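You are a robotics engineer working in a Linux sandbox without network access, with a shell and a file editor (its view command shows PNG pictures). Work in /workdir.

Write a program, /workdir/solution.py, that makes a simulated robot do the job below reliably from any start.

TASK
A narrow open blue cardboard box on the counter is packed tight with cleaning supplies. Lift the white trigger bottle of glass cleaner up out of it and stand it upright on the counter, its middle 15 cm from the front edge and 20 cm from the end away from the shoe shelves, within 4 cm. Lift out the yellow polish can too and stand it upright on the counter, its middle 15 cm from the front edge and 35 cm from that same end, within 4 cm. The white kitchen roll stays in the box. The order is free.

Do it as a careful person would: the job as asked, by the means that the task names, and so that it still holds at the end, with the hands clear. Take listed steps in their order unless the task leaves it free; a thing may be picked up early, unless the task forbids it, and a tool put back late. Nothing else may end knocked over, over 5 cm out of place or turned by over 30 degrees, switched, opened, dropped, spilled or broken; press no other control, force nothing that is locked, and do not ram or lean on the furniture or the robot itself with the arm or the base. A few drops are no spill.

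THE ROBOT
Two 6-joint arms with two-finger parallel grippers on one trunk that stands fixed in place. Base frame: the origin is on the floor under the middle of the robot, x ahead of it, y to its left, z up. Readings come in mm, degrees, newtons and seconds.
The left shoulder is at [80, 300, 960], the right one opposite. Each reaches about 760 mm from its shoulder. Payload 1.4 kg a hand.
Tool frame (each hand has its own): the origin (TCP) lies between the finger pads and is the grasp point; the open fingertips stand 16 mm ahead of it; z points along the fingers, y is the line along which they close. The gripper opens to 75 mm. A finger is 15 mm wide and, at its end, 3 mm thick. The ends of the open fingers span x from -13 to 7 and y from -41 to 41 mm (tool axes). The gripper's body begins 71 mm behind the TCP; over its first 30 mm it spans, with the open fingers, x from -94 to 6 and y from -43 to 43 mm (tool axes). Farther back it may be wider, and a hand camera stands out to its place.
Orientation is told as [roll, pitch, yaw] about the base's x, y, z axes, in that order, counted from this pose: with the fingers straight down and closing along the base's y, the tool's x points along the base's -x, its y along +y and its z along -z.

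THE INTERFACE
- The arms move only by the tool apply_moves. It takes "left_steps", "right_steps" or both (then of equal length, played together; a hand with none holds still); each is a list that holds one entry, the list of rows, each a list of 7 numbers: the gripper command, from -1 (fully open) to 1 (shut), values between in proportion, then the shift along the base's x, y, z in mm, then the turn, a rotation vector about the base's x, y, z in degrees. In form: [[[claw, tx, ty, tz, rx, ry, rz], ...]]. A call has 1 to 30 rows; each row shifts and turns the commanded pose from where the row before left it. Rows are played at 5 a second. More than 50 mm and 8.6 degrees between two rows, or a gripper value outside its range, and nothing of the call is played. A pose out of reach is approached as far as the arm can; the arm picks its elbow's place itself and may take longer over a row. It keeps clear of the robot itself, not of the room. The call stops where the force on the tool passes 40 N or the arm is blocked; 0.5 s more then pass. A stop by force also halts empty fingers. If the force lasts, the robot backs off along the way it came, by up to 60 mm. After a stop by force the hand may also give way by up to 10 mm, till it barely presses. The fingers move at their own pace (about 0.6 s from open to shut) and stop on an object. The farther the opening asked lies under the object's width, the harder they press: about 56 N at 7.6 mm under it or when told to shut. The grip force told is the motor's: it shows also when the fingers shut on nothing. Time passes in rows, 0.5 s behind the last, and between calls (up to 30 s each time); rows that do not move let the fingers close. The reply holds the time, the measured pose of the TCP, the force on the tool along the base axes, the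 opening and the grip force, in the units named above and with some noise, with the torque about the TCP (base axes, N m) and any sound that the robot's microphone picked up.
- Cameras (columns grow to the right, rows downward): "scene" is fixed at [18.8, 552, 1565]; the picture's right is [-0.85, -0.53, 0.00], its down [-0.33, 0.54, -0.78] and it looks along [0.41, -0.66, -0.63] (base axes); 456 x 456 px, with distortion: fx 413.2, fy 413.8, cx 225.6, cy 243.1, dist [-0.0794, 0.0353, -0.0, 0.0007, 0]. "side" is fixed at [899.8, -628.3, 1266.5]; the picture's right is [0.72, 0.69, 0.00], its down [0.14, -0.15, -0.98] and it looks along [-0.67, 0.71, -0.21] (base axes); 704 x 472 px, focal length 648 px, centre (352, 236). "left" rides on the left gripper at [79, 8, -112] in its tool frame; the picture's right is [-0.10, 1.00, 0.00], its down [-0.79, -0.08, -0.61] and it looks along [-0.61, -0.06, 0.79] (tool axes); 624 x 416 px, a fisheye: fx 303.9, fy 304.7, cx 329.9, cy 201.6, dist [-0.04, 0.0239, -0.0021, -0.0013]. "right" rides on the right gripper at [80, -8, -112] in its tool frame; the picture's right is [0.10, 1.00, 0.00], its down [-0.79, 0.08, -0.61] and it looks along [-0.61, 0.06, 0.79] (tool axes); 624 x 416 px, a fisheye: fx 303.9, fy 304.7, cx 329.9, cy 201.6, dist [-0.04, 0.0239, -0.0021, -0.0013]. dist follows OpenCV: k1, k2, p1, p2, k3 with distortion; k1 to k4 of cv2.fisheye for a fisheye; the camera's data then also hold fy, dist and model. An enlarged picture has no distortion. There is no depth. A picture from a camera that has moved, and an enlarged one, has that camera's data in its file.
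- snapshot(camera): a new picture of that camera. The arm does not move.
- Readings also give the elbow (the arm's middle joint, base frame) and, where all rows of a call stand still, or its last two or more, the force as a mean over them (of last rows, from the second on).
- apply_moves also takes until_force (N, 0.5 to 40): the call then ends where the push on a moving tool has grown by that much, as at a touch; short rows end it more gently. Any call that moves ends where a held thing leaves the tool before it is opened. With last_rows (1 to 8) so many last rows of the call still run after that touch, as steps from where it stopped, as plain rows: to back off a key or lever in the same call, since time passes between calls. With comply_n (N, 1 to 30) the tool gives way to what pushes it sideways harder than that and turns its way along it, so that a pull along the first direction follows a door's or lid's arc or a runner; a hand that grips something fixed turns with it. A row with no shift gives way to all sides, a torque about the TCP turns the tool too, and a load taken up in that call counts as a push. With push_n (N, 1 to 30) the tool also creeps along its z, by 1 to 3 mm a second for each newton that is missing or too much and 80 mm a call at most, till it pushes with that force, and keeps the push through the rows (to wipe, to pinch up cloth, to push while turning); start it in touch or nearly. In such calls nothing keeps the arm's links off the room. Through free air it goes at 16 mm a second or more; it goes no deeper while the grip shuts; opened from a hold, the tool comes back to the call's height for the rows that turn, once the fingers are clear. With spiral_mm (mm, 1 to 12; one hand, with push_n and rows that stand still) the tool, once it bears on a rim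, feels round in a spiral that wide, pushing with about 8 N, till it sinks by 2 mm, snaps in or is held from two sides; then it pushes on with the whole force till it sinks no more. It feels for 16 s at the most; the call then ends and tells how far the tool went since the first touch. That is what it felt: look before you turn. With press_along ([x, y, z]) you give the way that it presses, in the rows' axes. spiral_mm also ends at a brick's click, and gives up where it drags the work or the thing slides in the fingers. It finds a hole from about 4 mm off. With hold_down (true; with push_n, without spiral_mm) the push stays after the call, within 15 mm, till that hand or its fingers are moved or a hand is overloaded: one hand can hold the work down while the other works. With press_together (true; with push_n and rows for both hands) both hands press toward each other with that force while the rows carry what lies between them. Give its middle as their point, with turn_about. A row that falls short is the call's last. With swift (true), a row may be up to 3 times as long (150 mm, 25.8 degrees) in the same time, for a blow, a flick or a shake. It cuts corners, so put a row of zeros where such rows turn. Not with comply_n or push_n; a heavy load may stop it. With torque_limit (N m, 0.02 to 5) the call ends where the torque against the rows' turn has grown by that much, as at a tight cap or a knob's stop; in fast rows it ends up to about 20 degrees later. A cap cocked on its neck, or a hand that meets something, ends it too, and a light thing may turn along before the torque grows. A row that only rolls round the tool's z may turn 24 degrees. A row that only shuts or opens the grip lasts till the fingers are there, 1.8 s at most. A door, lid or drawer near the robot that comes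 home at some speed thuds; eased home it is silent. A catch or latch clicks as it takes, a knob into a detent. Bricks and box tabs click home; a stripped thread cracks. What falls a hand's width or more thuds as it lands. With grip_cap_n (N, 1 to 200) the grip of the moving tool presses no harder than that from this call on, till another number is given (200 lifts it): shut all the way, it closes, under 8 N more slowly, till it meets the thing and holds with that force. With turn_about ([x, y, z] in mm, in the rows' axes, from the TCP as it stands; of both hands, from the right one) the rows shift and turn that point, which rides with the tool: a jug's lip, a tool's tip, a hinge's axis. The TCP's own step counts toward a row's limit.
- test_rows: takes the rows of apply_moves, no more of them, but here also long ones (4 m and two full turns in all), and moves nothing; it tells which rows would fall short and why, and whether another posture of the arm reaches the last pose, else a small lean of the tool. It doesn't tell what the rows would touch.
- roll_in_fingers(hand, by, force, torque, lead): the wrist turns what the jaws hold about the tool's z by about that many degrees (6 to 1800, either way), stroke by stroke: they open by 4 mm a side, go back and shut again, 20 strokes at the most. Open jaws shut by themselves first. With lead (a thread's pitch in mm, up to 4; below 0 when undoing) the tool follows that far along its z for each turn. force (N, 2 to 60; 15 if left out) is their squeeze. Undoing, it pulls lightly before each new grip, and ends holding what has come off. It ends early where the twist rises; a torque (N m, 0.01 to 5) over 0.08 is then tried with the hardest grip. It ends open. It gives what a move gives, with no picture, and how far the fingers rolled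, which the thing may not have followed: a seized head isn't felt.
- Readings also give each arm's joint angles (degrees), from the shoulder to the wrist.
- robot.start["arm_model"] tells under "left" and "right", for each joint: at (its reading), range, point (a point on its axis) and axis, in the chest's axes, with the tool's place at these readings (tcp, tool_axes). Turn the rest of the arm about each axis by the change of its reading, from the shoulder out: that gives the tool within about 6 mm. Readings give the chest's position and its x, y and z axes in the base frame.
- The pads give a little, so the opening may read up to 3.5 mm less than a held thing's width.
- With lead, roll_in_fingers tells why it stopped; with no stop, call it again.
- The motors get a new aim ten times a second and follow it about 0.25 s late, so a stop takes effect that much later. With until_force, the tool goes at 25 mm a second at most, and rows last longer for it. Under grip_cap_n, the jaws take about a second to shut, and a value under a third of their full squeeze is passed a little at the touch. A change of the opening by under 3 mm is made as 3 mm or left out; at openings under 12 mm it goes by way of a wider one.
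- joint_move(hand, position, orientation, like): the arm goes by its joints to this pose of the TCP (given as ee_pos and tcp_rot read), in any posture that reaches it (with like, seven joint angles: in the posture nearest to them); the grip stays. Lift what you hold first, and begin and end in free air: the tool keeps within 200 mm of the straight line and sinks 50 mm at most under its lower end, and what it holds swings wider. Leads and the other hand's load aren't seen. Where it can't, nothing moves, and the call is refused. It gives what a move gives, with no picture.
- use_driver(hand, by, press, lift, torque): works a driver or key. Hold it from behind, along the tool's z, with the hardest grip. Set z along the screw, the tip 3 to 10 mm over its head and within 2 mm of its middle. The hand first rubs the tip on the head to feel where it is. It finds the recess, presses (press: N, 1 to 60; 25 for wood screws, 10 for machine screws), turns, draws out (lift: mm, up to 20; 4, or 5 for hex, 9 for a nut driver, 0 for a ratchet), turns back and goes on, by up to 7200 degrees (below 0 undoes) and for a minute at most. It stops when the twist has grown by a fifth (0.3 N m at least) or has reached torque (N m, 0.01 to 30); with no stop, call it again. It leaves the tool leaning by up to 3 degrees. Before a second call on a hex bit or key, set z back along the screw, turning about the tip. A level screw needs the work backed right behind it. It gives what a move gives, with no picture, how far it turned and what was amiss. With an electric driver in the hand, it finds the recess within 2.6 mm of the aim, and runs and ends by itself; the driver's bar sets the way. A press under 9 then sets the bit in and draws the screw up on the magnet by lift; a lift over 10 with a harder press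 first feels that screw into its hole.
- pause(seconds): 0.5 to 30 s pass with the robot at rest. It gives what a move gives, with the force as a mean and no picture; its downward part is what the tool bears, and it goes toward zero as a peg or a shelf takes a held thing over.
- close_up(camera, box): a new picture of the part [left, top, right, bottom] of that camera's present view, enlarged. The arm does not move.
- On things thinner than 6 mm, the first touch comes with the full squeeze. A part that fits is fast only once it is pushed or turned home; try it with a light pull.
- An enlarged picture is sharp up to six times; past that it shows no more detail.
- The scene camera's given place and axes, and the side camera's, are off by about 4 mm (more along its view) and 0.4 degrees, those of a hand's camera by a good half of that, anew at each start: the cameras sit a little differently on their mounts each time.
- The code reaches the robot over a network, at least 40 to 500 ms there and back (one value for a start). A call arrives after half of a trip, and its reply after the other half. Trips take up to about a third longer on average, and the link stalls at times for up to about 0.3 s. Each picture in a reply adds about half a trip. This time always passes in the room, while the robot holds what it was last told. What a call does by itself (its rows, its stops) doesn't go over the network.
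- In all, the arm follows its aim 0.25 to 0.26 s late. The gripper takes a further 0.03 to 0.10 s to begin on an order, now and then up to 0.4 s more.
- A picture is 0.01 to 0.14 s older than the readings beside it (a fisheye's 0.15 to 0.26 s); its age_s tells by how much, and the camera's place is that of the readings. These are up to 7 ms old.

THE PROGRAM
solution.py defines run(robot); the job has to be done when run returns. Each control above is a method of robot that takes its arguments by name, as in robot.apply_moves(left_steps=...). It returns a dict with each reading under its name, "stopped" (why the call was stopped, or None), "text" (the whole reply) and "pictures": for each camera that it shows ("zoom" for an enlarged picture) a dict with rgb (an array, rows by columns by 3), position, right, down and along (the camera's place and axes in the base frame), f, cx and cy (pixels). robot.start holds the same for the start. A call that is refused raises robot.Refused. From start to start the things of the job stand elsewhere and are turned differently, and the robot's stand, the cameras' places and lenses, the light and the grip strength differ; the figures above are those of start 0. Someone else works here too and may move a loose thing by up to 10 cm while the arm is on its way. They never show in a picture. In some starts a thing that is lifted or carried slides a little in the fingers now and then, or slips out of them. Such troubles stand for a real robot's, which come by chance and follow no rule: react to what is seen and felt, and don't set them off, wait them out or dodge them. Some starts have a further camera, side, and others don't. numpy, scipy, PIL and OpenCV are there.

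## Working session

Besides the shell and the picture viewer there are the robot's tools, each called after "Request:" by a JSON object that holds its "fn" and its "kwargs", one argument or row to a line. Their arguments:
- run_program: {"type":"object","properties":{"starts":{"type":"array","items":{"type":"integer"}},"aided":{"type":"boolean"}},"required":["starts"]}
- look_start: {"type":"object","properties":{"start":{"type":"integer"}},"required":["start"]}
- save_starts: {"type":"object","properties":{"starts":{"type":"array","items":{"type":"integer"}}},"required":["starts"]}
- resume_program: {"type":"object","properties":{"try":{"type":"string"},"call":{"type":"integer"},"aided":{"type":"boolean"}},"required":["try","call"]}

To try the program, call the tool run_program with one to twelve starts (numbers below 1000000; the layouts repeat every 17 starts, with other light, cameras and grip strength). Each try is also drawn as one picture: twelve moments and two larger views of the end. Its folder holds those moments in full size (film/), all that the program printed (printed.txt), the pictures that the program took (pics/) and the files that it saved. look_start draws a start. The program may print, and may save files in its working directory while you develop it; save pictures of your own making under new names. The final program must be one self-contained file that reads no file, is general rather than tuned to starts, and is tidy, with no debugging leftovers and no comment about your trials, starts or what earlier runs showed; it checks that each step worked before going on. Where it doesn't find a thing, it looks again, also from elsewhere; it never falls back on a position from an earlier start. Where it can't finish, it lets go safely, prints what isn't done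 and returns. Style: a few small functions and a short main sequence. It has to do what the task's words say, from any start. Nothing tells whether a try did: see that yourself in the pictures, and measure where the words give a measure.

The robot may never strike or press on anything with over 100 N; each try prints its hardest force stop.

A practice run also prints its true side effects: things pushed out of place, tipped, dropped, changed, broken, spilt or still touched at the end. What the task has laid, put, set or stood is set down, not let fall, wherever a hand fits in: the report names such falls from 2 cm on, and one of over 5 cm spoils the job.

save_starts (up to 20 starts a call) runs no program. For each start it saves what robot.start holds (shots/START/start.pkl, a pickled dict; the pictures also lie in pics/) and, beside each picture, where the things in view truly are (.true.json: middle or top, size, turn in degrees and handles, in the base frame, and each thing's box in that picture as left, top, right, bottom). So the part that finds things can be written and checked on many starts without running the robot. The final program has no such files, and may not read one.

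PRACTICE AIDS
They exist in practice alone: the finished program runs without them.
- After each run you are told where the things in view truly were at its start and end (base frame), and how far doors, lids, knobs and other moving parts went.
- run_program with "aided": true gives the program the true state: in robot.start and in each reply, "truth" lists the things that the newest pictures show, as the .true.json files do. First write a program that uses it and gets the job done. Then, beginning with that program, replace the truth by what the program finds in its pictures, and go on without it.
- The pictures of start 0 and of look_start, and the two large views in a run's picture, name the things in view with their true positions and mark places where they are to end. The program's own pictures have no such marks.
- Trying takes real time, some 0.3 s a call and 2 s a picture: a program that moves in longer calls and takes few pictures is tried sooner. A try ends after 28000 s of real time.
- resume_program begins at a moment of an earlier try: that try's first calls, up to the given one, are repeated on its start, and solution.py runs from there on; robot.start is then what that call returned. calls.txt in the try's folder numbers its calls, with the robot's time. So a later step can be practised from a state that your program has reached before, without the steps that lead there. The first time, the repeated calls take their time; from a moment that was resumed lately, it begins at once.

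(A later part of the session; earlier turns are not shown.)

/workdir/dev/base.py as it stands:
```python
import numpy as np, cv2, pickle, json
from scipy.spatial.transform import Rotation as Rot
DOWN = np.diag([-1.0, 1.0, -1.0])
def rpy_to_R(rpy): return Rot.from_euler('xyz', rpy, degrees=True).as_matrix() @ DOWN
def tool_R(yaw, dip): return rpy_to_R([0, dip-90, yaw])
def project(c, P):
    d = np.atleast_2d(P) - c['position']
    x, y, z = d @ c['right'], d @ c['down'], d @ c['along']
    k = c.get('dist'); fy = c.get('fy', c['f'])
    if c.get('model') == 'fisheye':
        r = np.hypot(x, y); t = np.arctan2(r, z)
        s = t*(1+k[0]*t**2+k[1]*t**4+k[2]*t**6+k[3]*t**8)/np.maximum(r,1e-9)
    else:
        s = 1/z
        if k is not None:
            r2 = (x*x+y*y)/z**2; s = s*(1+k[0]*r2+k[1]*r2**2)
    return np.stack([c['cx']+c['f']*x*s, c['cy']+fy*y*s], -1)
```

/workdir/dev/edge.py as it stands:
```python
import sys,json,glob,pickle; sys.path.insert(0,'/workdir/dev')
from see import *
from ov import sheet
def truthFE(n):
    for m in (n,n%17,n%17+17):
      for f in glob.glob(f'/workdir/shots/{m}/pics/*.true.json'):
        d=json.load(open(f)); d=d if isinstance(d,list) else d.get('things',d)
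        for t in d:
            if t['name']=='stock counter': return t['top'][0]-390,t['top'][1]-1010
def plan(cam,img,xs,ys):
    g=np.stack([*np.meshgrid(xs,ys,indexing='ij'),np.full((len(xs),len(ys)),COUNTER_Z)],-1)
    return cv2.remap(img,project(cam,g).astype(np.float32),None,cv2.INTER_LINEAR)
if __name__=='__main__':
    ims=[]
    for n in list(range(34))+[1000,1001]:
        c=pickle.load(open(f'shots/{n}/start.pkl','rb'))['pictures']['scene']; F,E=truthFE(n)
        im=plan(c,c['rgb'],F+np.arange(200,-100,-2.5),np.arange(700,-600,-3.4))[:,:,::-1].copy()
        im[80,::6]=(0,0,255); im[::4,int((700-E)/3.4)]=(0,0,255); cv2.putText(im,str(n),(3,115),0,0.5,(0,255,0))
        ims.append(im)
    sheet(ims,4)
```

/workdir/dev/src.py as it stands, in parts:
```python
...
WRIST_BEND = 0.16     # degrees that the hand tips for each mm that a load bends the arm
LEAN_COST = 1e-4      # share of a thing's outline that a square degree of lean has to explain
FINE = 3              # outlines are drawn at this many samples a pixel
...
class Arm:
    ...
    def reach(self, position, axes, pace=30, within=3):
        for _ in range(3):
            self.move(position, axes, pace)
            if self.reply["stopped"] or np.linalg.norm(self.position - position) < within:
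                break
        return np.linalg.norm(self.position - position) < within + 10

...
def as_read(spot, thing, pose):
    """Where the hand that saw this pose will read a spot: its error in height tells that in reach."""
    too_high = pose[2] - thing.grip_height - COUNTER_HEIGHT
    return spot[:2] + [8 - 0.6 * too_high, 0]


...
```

```bash
cd /workdir && python dev/summ.py 023; python dev/rep.py 023_start14 all 145 180; python dev/rep.py 023_start8 all 115 200
```

```text
023_start6 corner 2 16 none 0| gla -5 7 (seen 16 -6 z-21 r-1) pol 0 6 (seen 21 -8 z-18 r8) | box 0 0 roll 2 | lg+ rg+ lp+
023_start8 corner -4 10 none 0| gla -6 8 (seen 21 1 z-27 r-1) pol -11 8 (seen -2 2 z8 r2) | box 0 0 roll 4 | lg+ rg- rg- rg+ lp+
023_start9 corner -6 8 none 0| gla -22 13 (seen -9 14 z14 r2) pol 3 13 (seen -5 -12 z24 r-1) | box 0 0 roll 3 | lg- lg+ rg+ lp+
023_start13 corner 14 -6 none 0| gla 17 4 (seen 0 8 z21 r2) pol 10 -6 (seen -1 -4 z16 r-1) | box 0 0 roll 2 | lg+ rg+ lp+
023_start14 corner 2 10 none 0| gla -8 8 (seen 14 -2 z-16 r-2) pol -13 11 (seen -15 -5 z11 r-4) | box 0 0 roll 0 | lg+ rg- rg+ lp+
023_start15 corner -1 3 none 0| gla -4 3 (seen 0 1 z16 r4) pol 10 5 (seen 8 -4 z6 r-6) | box 0 0 roll 0 | lg+ rg+ lp+
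023_start16 corner -4 0 none 0| gla -8 1 (seen -1 4 z10 r-1) pol -14 7 (seen -13 -7 z18 r-2) | box 0 0 roll 0 | lg+ rg+ lp+
== 023_start14 370.0 -350.0
119 146.9 r reach<fa d[31 1 4] 463 -57 1095 y-3 d1 r-2 w75.0 
 120 t147 snap look<  gla inhand 43 -3 11 foot 890 tilt 0 w75.0
 121 t147 r look<app gla 526 -62 1096 a -2 -1 -3 err 20 -1 -10
122 151.3 r reach<fa d[63 -6 1] 526 -61 1096 y-3 d1 r-2 w75.0 
123 153.9 r jaws<tra d[0 0 0] 526 -62 1096 y-3 d1 r-2 w31.8 
  choose right 522 -140 890 0
 125 t154 snap __ini  gla inhand -20 2 10 foot 890 tilt 0 w31.8
126 156.9 r lift<tra lag[1 -1 13] 525 -61 1097 y-3 d1 r-3 w31.8 
127 157.9 r lift<tra lag[2 -2 27] 526 -61 1098 y-2 d1 r-3 w31.7 
128 158.9 r lift<tra lag[2 -1 40] 526 -62 1098 y-2 d1 r-5 w31.7 
129 160.0 r lift<tra lag[1 0 54] 526 -63 1098 y-3 d1 r-5 w31.7 
130 161.0 r lift<tra lag[2 1 68] 526 -62 1099 y-3 d1 r-5 w31.7 
131 162.1 r lift<tra lag[-3 -2 24] 531 -59 1157 y-4 d-8 r3 w24.9 
132 163.3 r set_down lag[-3 -4 13] 526 -59 1156 y-3 d-1 r1 w19.5 
133 164.7 r set_down lag[-3 -7 -6] 527 -58 1164 y-2 d-0 r1 w0.0 stopped (right hand): the held thing left the tool; the commanded pose
134 165.8 r set_down lag[0 -0 -0] 526 -58 1164 y-2 d-0 r1 w0.0 
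135 169.2 r jaws<set d[0 0 0] 526 -58 1164 y-2 d-0 r1 w75.0 
  transfer False slides
137 171.9 r withdraw d[-130 5 0] 400 -51 1165 y-2 d1 r0 w75.0 
138 175.5 r perch d[-129 -326 -35] 267 -381 1132 y-21 d10 r-0 w75.0 
139 178.0 l perch<se d[0 -157 -3] 270 224 1127 y-20 d13 r-0 w75.0 
 141 t178 l search gla 531 -86 1123 a -2 2 5 err 25 -15 17
== 023_start8 470.0 -350.0
117 116.4 r reach<fa d[13 -1 -21] 400 2 1094 y1 d1 r-0 w74.9 
118 117.5 r reach<fa d[2 -4 -8] 403 1 1085 y1 d1 r-2 w74.9 
 120 t118 r look<app gla 547 -1 1088 a -1 1 0 err 25 0 -18
121 120.2 r reach<fa d[49 -2 3] 450 -4 1084 y-0 d1 r-2 w74.9 
 122 t120 snap look<  gla inhand 72 3 22 foot 890 tilt 0 w74.9
 123 t120 r look<app gla 545 -1 1088 a -1 0 1 err 23 0 -18
124 123.0 r reach<fa d[30 2 4] 479 -1 1089 y1 d1 r-1 w74.9 
 125 t123 snap look<  gla inhand 42 -0 17 foot 890 tilt 0 w74.9
 126 t123 r look<app gla 543 -1 1090 a -2 0 1 err 21 -0 -16
127 126.6 r reach<fa d[63 -1 -1] 542 -1 1090 y1 d1 r-2 w74.9 
128 128.8 r jaws<tra d[0 0 0] 543 -1 1090 y1 d1 r-2 w32.2 
  choose right 616 -140 890 0
 130 t129 snap __ini  gla inhand -21 2 16 foot 890 tilt 1 w32.2
131 131.0 r lift<tra lag[1 -2 14] 541 0 1091 y1 d1 r-2 w32.2 
132 131.9 r lift<tra lag[1 -1 27] 543 -1 1091 y1 d0 r-3 w32.2 
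133 132.8 r lift<tra lag[2 -1 41] 542 -1 1091 y1 d1 r-3 w32.2 
134 133.6 r lift<tra lag[2 0 54] 543 -3 1092 y1 d0 r-4 w32.2 
135 134.5 r lift<tra lag[2 2 66] 543 -3 1094 y0 d1 r-4 w32.2 
136 135.3 r lift<tra lag[0 2 74] 544 -1 1101 y1 d-0 r-2 w32.2 
137 136.2 r lift<tra lag[-3 0 83] 546 1 1105 y1 d1 r-2 w32.2 
138 137.0 r lift<tra lag[-6 -4 91] 546 3 1112 y1 d2 r-2 w32.2 
 139 t137 snap lift<  gla inhand -22 2 12 foot 908 tilt 2 w32.2
141 139.5 r lift<tra lag[-5 -4 46] 542 -0 1177 y1 d-5 r4 w32.9 
144 141.5 r set_down lag[0 -0 0] 538 -4 1215 y1 d-9 r8 w0.0 stopped (right hand): the held thing left the tool; the commanded pose
145 143.8 r jaws<set d[0 0 0] 538 -4 1215 y1 d-9 r8 w74.9 
  transfer False slides -1 14
147 146.2 r withdraw d[-130 -2 0] 411 -4 1211 y1 d1 r-0 w74.9 
148 149.8 r perch d[-140 -373 -81] 270 -379 1138 y-21 d9 r0 w74.9 
149 152.1 l perch<se d[4 -156 -3] 270 221 1128 y-21 d13 r-0 w74.9 
 151 t152 l search gla 553 7 1096 a 3 2 4 err 36 2 -10
152 156.1 l perch<se d[2 156 2] 273 379 1133 y20 d9 r0 w74.9 
  choose right 616 -140 890 0
154 159.8 r reach<fa d[143 376 -42] 412 -5 1090 y4 d2 r3 w74.9 
 156 t160 r look gla 537 7 1085 a -2 2 2 err 20 2 -21
157 162.6 r reach<fa d[-15 8 -5] 398 5 1085 y2 d1 r-2 w74.9 
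 159 t163 r look<app gla 539 7 1087 a -1 1 1 err 22 2 -19
160 165.3 r reach<fa d[46 -0 2] 441 4 1090 y1 d1 r-1 w74.9 
 161 t165 snap look<  gla inhand 76 1 16 foot 890 tilt 0 w74.9
 162 t165 r look<app gla 538 5 1087 a -1 -0 1 err 21 -0 -19
163 168.0 r reach<fa d[32 -0 -3] 473 4 1086 y1 d1 r-2 w74.9 
 164 t168 snap look<  gla inhand 44 1 20 foot 890 tilt 0 w74.9
 165 t168 r look<app gla 537 5 1089 a -1 1 2 err 20 -0 -17
166 171.6 r reach<fa d[64 1 3] 534 4 1091 y1 d1 r-1 w74.9 
167 172.7 r reach<fa d[2 1 -2] 537 5 1090 y2 d1 r-1 w74.9 
168 175.1 r jaws<tra d[0 0 0] 537 5 1089 y1 d1 r-1 w32.5 
  choose right 616 -140 890 0
 170 t175 snap __ini  gla inhand -20 2 17 foot 890 tilt 0 w32.5
171 177.3 r lift<tra lag[0 -0 14] 537 5 1089 y1 d1 r-1 w32.2 
172 178.1 r lift<tra lag[2 -0 27] 536 5 1090 y2 d1 r-3 w32.2 
173 179.0 r lift<tra lag[3 -0 41] 536 5 1090 y2 d1 r-3 w32.2 
174 179.8 r lift<tra lag[3 1 54] 537 3 1091 y1 d0 r-3 w32.2 
175 180.7 r lift<tra lag[2 1 68] 539 5 1091 y1 d0 r-3 w32.2 
176 181.5 r lift<tra lag[-0 1 79] 539 5 1094 y1 d0 r-2 w32.2 
177 182.4 r lift<tra lag[-3 -1 88] 540 7 1099 y2 d-1 r-1 w32.2 
178 183.2 r lift<tra lag[-6 -4 91] 540 8 1110 y1 d1 r-1 w32.2 
 179 t183 snap lift<  gla inhand -20 2 15 foot 909 tilt 1 w32.2
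181 185.9 r lift<tra lag[0 2 10] 532 -1 1212 y1 d-8 r7 w0.0 stopped (right hand): the held thing left the tool; the commanded pose
182 186.9 r set_down lag[0 -0 -0] 531 -1 1212 y1 d-8 r7 w0.0 
183 189.1 r jaws<set d[0 0 0] 531 -1 1212 y1 d-8 r7 w74.9 
  transfer False slides -1
185 191.5 r withdraw d[-130 -2 0] 405 -2 1210 y1 d1 r-0 w74.9 
186 195.2 r perch d[-133 -375 -80] 268 -378 1134 y-21 d9 r0 w74.9 
187 197.4 l perch<se d[-1 -156 -3] 271 222 1126 y-20 d13 r0 w74.9 
 189 t197 l search gla 557 -1 1096 a 3 2 4 err 35 1 -10
```

```bash
cd /workdir && python - <<'E'
import pickle
for run,a,b in (('023_start14',123,135),('023_start8',128,145),('023_start8',168,183),('023_start9',20,60)):
    L=pickle.load(open(f'runs/{run}/log.pkl','rb'))
    print(run,[(i,L[i][2].get(L[i][1]+'_grip_width'),L[i][2].get(L[i][1]+'_grasp_force')) for i in range(a,b) if L[i][0][:4] in('lift','jaws','set_')])
E
```

```text
023_start14 [(123, 31.8, 52.7), (126, 31.8, 51.8), (127, 31.7, 51.3), (128, 31.7, 51.5), (129, 31.7, 51.1), (130, 31.7, 51.3), (131, 24.9, 0.1), (132, 19.5, 52.0), (133, 0.0, 40.1), (134, 0.0, 40.6)]
023_start8 [(128, 32.2, 57.1), (131, 32.2, 56.8), (132, 32.2, 56.3), (133, 32.2, 57.1), (134, 32.2, 56.8), (135, 32.2, 57.2), (136, 32.2, 56.1), (137, 32.2, 56.8), (138, 32.2, 57.2), (141, 32.9, 0.2), (144, 0.0, 40.9)]
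023_start8 [(168, 32.5, 56.4), (171, 32.2, 56.1), (172, 32.2, 56.5), (173, 32.2, 56.4), (174, 32.2, 56.2), (175, 32.2, 56.2), (176, 32.2, 56.5), (177, 32.2, 56.7), (178, 32.2, 56.5), (181, 0.0, 43.7), (182, 0.0, 43.5)]
023_start9 [(31, 32.7, 58.3), (34, 32.7, 57.9), (35, 32.7, 57.6), (36, 32.3, 57.8), (37, 32.3, 57.9), (38, 32.3, 57.7), (39, 32.3, 58.0), (40, 0.0, 44.0), (41, 0.0, 44.0), (42, 74.9, 0.1)]
```

View /workdir/runs/023_start8/film.png

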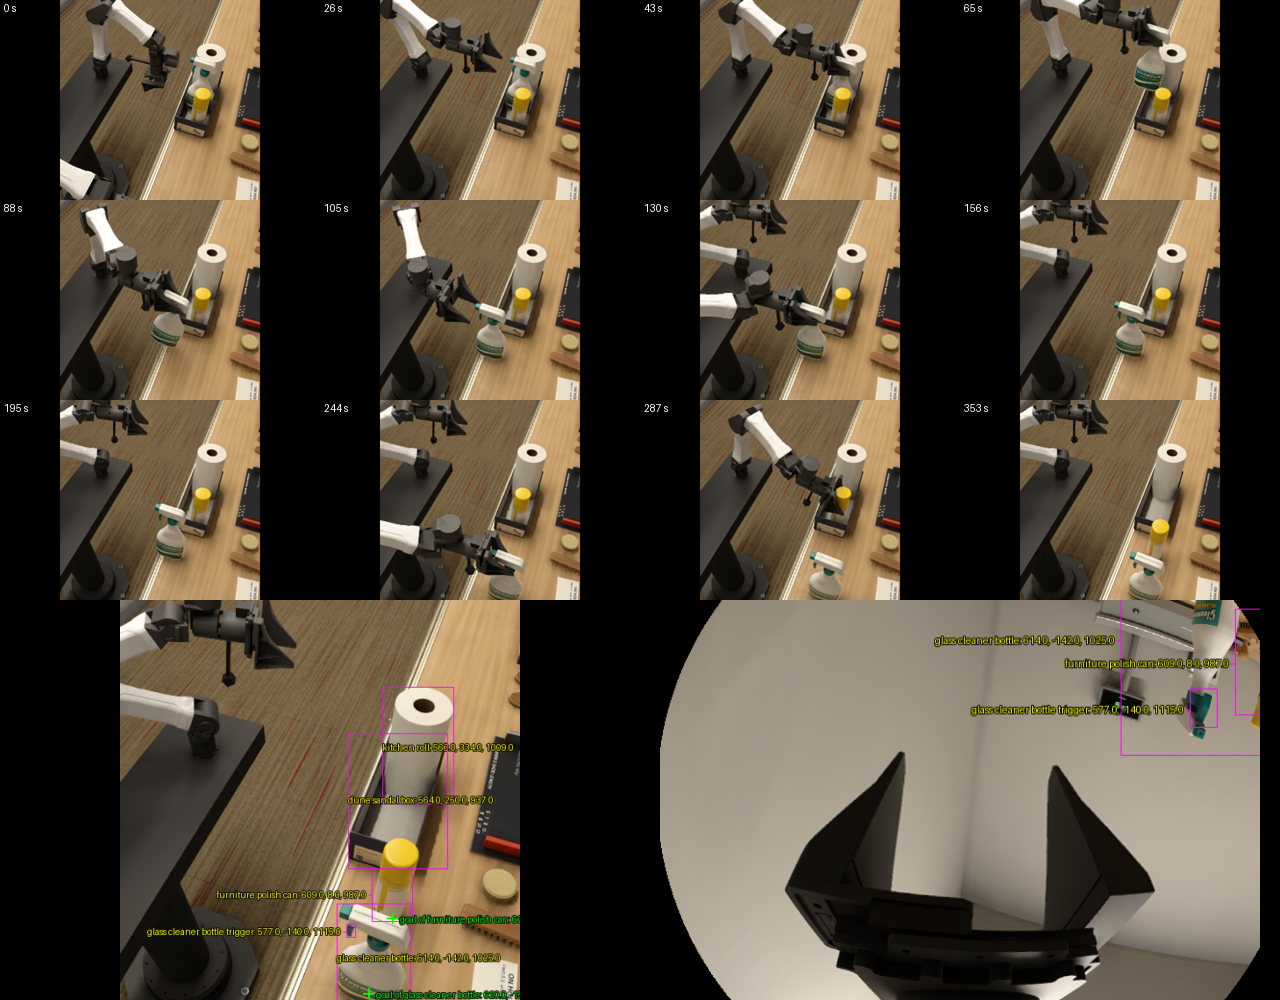

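```bash
cd /workdir && python dev/rep.py 023_start8 all 38 116 | cut -c1-120
```

```text
== 023_start8 470.0 -350.0
30 38.3 l reach<fa d[62 -0 -1] 571 237 1114 y2 d1 r2 w74.9 
31 39.3 l reach<fa d[1 4 -2] 572 240 1114 y2 d1 r2 w74.9 
32 42.1 l jaws<tra d[0 0 0] 572 240 1116 y2 d1 r2 w31.5 
  choose left 571 0 0
 34 t42 snap __ini  gla inhand -8 -3 -6 foot 894 tilt 1 w31.5
35 44.3 l lift<tra lag[0 2 13] 572 238 1116 y2 d1 r2 w31.5 
36 45.1 l lift<tra lag[0 4 27] 572 237 1117 y2 d1 r2 w31.5 
37 46.0 l lift<tra lag[-0 4 40] 573 239 1117 y2 d1 r2 w31.5 
38 46.8 l lift<tra lag[-0 4 54] 573 240 1118 y2 d1 r3 w31.5 
39 47.7 l lift<tra lag[-1 4 67] 573 240 1119 y2 d1 r3 w31.5 
40 48.5 l lift<tra lag[-1 3 80] 573 240 1119 y2 d1 r3 w31.5 
41 49.4 l lift<tra lag[-2 2 93] 573 241 1120 y2 d1 r3 w31.5 
42 50.2 l lift<tra lag[-5 1 96] 576 240 1131 y2 d-1 r3 w31.5 
 43 t50 snap lift<  gla inhand -7 -1 -9 foot 906 tilt 0 w31.5
45 52.4 l lift<tra lag[-10 1 100] 577 240 1142 y2 d0 r2 w31.5 
 46 t52 snap lift<  gla inhand -8 -1 -10 foot 916 tilt 1 w31.5
48 54.7 l lift<tra lag[-14 3 101] 576 239 1166 y2 d1 r2 w31.5 
 49 t55 snap lift<  gla inhand -9 -2 -11 foot 939 tilt 1 w31.5
51 57.0 l lift<tra lag[-17 3 100] 575 239 1191 y2 d1 r2 w31.5 
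 52 t57 snap lift<  gla inhand -9 -2 -10 foot 965 tilt 1 w31.5
54 59.3 l lift<tra lag[-18 3 94] 574 240 1222 y2 d0 r2 w31.5 
 55 t59 snap lift<  gla inhand -10 -4 -10 foot 996 tilt 1 w31.5
57 61.5 l lift<tra lag[-14 3 86] 569 240 1246 y2 d0 r2 w31.5 
 58 t62 snap lift<  gla inhand -8 -2 -9 foot 1021 tilt 1 w31.5
 60 t62 snap carry  gla inhand -8 -2 -9 foot 1021 tilt 1 w31.5
62 65.2 l carry<tr lag[-17 4 81] 530 238 1243 y2 d1 r3 w31.5 
 63 t65 snap carry  gla inhand -17 -1 -14 foot 1013 tilt 4 w31.1
65 67.5 l carry<tr lag[-13 4 72] 479 240 1246 y2 d0 r3 w31.1 
 66 t68 snap carry  gla inhand -22 -2 -17 foot 1013 tilt 6 w31.1
68 69.8 l carry<tr lag[-12 4 66] 436 239 1244 y2 d0 r3 w31.1 
 69 t70 snap carry  gla inhand -22 -2 -16 foot 1012 tilt 6 w31.1
71 72.1 l carry<tr lag[-6 4 67] 432 198 1236 y-2 d1 r3 w31.1 
 72 t72 snap carry  gla inhand -24 -2 -17 foot 1003 tilt 7 w31.1
74 74.4 l carry<tr lag[-7 6 78] 438 156 1227 y-6 d2 r4 w31.1 
 75 t74 snap carry  gla inhand -24 0 -19 foot 992 tilt 8 w31.1
77 76.6 l carry<tr lag[-8 8 74] 438 115 1242 y-9 d0 r2 w31.1 
 78 t77 snap carry  gla inhand -22 -1 -18 foot 1008 tilt 6 w31.1
80 78.9 l carry<tr lag[-6 7 78] 436 76 1233 y-14 d2 r3 w31.1 
 81 t79 snap carry  gla inhand -24 2 -20 foot 999 tilt 7 w31.1
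83 81.2 l carry<tr lag[-6 7 79] 437 35 1235 y-17 d1 r3 w31.1 
 84 t81 snap carry  gla inhand -24 2 -20 foot 999 tilt 7 w31.1
86 83.5 l carry<tr lag[-6 9 81] 471 24 1214 y-14 d1 r2 w31.1 
 87 t84 snap carry  gla inhand -23 0 -20 foot 978 tilt 7 w31.1
89 85.8 l carry<tr lag[-6 8 81] 505 18 1198 y-9 d0 r3 w30.8 
 90 t86 snap carry  gla inhand -27 0 -25 foot 957 tilt 9 w30.8
92 88.0 l carry<tr lag[-4 8 79] 538 9 1179 y-4 d-0 r3 w30.8 
 93 t88 snap carry  gla inhand -26 -0 -24 foot 939 tilt 9 w30.8
95 90.4 l carry<tr lag[-4 6 80] 574 1 1156 y0 d1 r3 w30.8 
96 91.2 l set_down lag[-5 5 66] 574 1 1159 y1 d-1 r1 w30.8 
97 92.1 l set_down lag[-3 3 72] 571 2 1142 y1 d3 r2 w30.8 
98 93.0 l set_down lag[-3 3 68] 573 -0 1135 y0 d1 r1 w30.8 
99 93.8 l set_down lag[-2 4 64] 572 -1 1128 y-0 d1 r2 w30.8 
100 94.7 l set_down lag[-1 4 54] 573 -0 1128 y-0 d-1 r1 w30.8 
101 95.6 l set_down lag[-1 2 43] 574 2 1127 y0 d0 r1 w30.8 
102 96.5 l set_down lag[-2 0 32] 574 2 1127 y0 d1 r1 w30.8 
103 97.3 l set_down lag[-1 0 22] 572 -0 1127 y0 d1 r1 w30.8 
104 98.1 l set_down lag[-0 0 11] 572 -0 1126 y0 d1 r1 w30.8 
105 99.0 l set_down lag[0 0 1] 573 -0 1126 y0 d2 r1 w30.8 
106 99.8 l set_down lag[-0 -0 -0] 573 0 1126 y0 d2 r1 w30.8 
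107 102.2 l jaws<set d[0 0 0] 573 -0 1126 y0 d2 r1 w74.9 
  transfer True slides 0 0 0 0 1 1 0 -2 -5 -5 -5 -5 -5 -5 -5 -5 -5 -5
109 104.7 l withdraw d[-130 -0 0] 446 -1 1122 y-0 d2 r1 w74.9 
 110 t105 snap   gla inhand 76 0 -16 foot 890 tilt 0 w74.9
 111 t105 l  gla 530 8 1113 a 2 -1 2 err 8 9 7
112 110.2 l perch d[-175 378 8] 268 379 1133 y21 d9 r-1 w74.9 
  choose right 616 -140 890 0
114 113.8 r reach<fa d[115 379 -18] 389 -1 1107 y2 d2 r1 w74.9 
 116 t114 r look gla 542 1 1086 a -1 1 1 err 20 2 -20
```

```bash
cd /workdir && python - <<'E'
s=open('dev/src.py').read()
def rep(a,b):
    global s
    assert s.count(a)==1,a
    s=s.replace(a,b)
rep('''LEAN_COST =''','''OVERREACH = 8         # a hand reads this much farther ahead than it is,
OVERREACH_DROP = 0.6  # and this much less for each mm that it reads too high
LEAN_COST =''')
rep('''    """Where the hand that saw this pose will read a spot: its error in height tells that in reach."""''',
'''    """What the hand will read over this spot, judged by the height at which it saw the thing stand."""''')
rep('[8 - 0.6 * too_high, 0]','[OVERREACH - OVERREACH_DROP * too_high, 0]')
open('dev/src.py','w').write(s)
E
cp dev/src.py solution.py; python -c "import solution"; sed -n '/finding the goals/,$p' solution.py; wc solution.py; md5sum solution.py
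```

```text
# ---------------------------------------------------------------- finding the goals and the things

def find_corner(robot, arm):
    """The counter's front corner on the right, away from the shoe shelves, and its yaw."""
    front = front_edge(robot.start["pictures"]["scene"])
    for camera in ("scene", "side"):
        if front is None and camera in robot.start["pictures"]:
            front = front_edge(robot.snapshot(camera=camera)["pictures"][camera])
    if front is None:
        return None
    edge, yaw = front
    for y in (-330, -450, -220):
        arm.move(np.array([280, y, 1080.0]), pointing(0, 65))
        corner = right_end(arm.picture(), edge, yaw)
        if corner is not None:
            # From right above the end, an error in the hand's height doesn't shift it.
            arm.reach(corner + 80 * heading(yaw) + 35 * heading(yaw + 90) + 100 * UP, pointing(yaw, 55), within=8)
            corner = right_end(arm.picture(), edge, yaw)
        if corner is not None:
            return corner, yaw
    return None


def search(arms, thing):
    for inward in (20, -10, 50):
        for arm in arms:
            arm.perch(inward, thing.dip + 12)
            pose = locate(arm.picture(), thing)
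            arm.perch()
            if pose is not None:
                return pose
    return None


# ---------------------------------------------------------------- handling

def grip_yaw(thing, pose):
    """The bottle is taken from its nozzle's side, the can square to the box."""
    return 0.0 if thing.round else pose[5]


def grip_roll(thing, pose):
    """The thing stands upright, so the lean that is seen is the error in the hand's own roll."""
    return -np.degrees(np.arcsin(turned(pose[3:])[:, 2] @ heading(grip_yaw(thing, pose) + 90)))


def as_read(spot, thing, pose):
    """What the hand will read over this spot, judged by the height at which it saw the thing stand."""
    too_high = pose[2] - thing.grip_height - COUNTER_HEIGHT
    return spot[:2] + [OVERREACH - OVERREACH_DROP * too_high, 0]


def route(arm, thing, pose, boxed, spot, spot_yaw):
    """Way points (place, yaw) from over the thing to over the spot."""
    yaw = grip_yaw(thing, pose)
    hover = (np.array([spot[0], spot[1], pose[2] + OVER_COUNTER]), spot_yaw)
    if not boxed:
        return [(pose[:3] + OVER_COUNTER * UP, yaw), hover]
    back, aside = thing.way_out
    high = pose[:3] + OVER_RIM * UP
    drawn = high - [back, 0, 0]
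    clear = drawn - [0, min(aside, pose[1] - spot[1]), 0]
    return [(high, yaw), (drawn, yaw), (clear, bearing(clear - arm.base) / 2), hover]


def choose(arms, thing, pose, boxed, goal):
    """Arm, spot and yaw: the goal if one arm reaches it all the way, else a spot between the arms."""
    past_box = pose[1] - thing.way_out[1] if boxed else 0
    between = [np.array([goal[0] - back, min(y, past_box)]) for back, y in ((10, -60), (45, 0))]
    options = [(arm, goal, -arm.side * turn) for turn in (0, 10, 20) for arm in arms]
    options += [(arm, spot, -arm.side * turn) for turn in (0, 10, 20) for spot in between for arm in arms]

    def stretch(option):
        arm = option[0]
        return max(arm.stretch(place, pointing(yaw, thing.dip))
                   for place, yaw in route(arm, thing, pose, boxed, *option[1:]))

    return min(options, key=lambda option: max(stretch(option), 0.945))


def face(arm, thing, pose, gap, **manner):
    yaw = grip_yaw(thing, pose)
    return arm.reach(pose[:3] - gap * heading(yaw), pointing(yaw, thing.dip, grip_roll(thing, pose)), **manner)


def look(arm, thing, pose, gap):
    """Stop this far before the thing. Gives its pose as seen from there, or None."""
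    face(arm, thing, pose, gap, within=gap / 15)
    return locate(arm.picture(), thing, pose)


def approach(arm, thing, pose):
    """Bring the open fingers round the thing, looking again at each stop. Gives its pose or None."""
    stage = 0
    for _ in range(9):
        seen = look(arm, thing, pose, GAPS[stage])
        if seen is None:
            return None
        agrees = np.linalg.norm(seen[:3] - pose[:3]) < GAPS[stage] / 4
        stage, pose = stage + 1 if agrees else 0, seen
        if stage == len(GAPS):
            return pose if face(arm, thing, pose, 3, pace=12) else None
    return None


def withdraw(arm, thing):
    yaw = bearing(arm.axes[:, 2])
    arm.move(arm.position - 130 * heading(yaw), pointing(yaw, thing.dip), pace=18)


def transfer(arm, thing, pose, boxed, goal):
    """Take the thing and stand it on the goal, or on the way there. False if it wasn't lifted clear."""
    pose = approach(arm, thing, pose)
    if pose is None:
        return False
    arm.jaws(1.0)
    if abs(arm.width - thing.width) > 5:
        arm.jaws(-1.0)
        return False
    pose[:3] = arm.position
    _, spot, spot_yaw = choose([arm], thing, pose, boxed, goal)
    way = route(arm, thing, pose, boxed, as_read(spot, thing, pose), spot_yaw)
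    grip = Grip(arm, thing, grip_roll(thing, pose))
    lifted = grip.lift(*way[0])
    if not lifted:
        grip.set_down(*way[0])
    elif grip.carry(way, may_stop=not boxed):
        grip.set_down(*way[-1])
    else:
        grip.set_down(arm.position, bearing(arm.axes[:, 2]))
    return lifted


def stand_on_goal(arms, thing, goal, boxed, within):
    """Move the thing until it is seen, from near by, standing within this distance of its goal."""
    def arrived(pose):
        return not boxed and np.linalg.norm(pose[:2] - as_read(goal, thing, pose)) < within

    pose = None
    for _ in range(16):
        if pose is None:
            pose = search(arms, thing)
        if pose is None:
            return False
        arm = choose(arms, thing, pose, boxed, goal)[0]
        pose = look(arm, thing, pose, GAPS[0])
        if pose is not None and not arrived(pose):
            moved = transfer(arm, thing, pose, boxed, goal)
            withdraw(arm, thing)
            pose = locate(arm.picture(), thing) if moved else None
            boxed = boxed and not moved
        arm.perch()
        if pose is not None and arrived(pose):
            return True
    return False


def run(robot):
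    left, right = arms = Arm(robot, "left"), Arm(robot, "right")
    for arm in arms:
        arm.unfold()
    left.perch()
    counter = find_corner(robot, right)
    right.perch()
    if counter is None:
        print("Not done: the counter's edges weren't found, so nothing was moved.")
        return
    corner, yaw = counter
    bottle_goal, can_goal = (corner + 150 * heading(yaw) + from_end * heading(yaw + 90) for from_end in (200, 350))
    if not stand_on_goal(arms, BOTTLE, bottle_goal, boxed=True, within=22):
        print("Not done: the bottle doesn't stand in its place, and the can is still in the box.")
    elif not stand_on_goal(arms, CAN, can_goal, boxed=True, within=22):
        print("Not done: the can doesn't stand in its place.")
    elif not stand_on_goal(arms[::-1], BOTTLE, bottle_goal, boxed=False, within=30):
        print("Not done: the bottle no longer stands in its place.")
  607  3430 27498 solution.py
d15c172be000d59ccc71b50c29a30b85  solution.py
```

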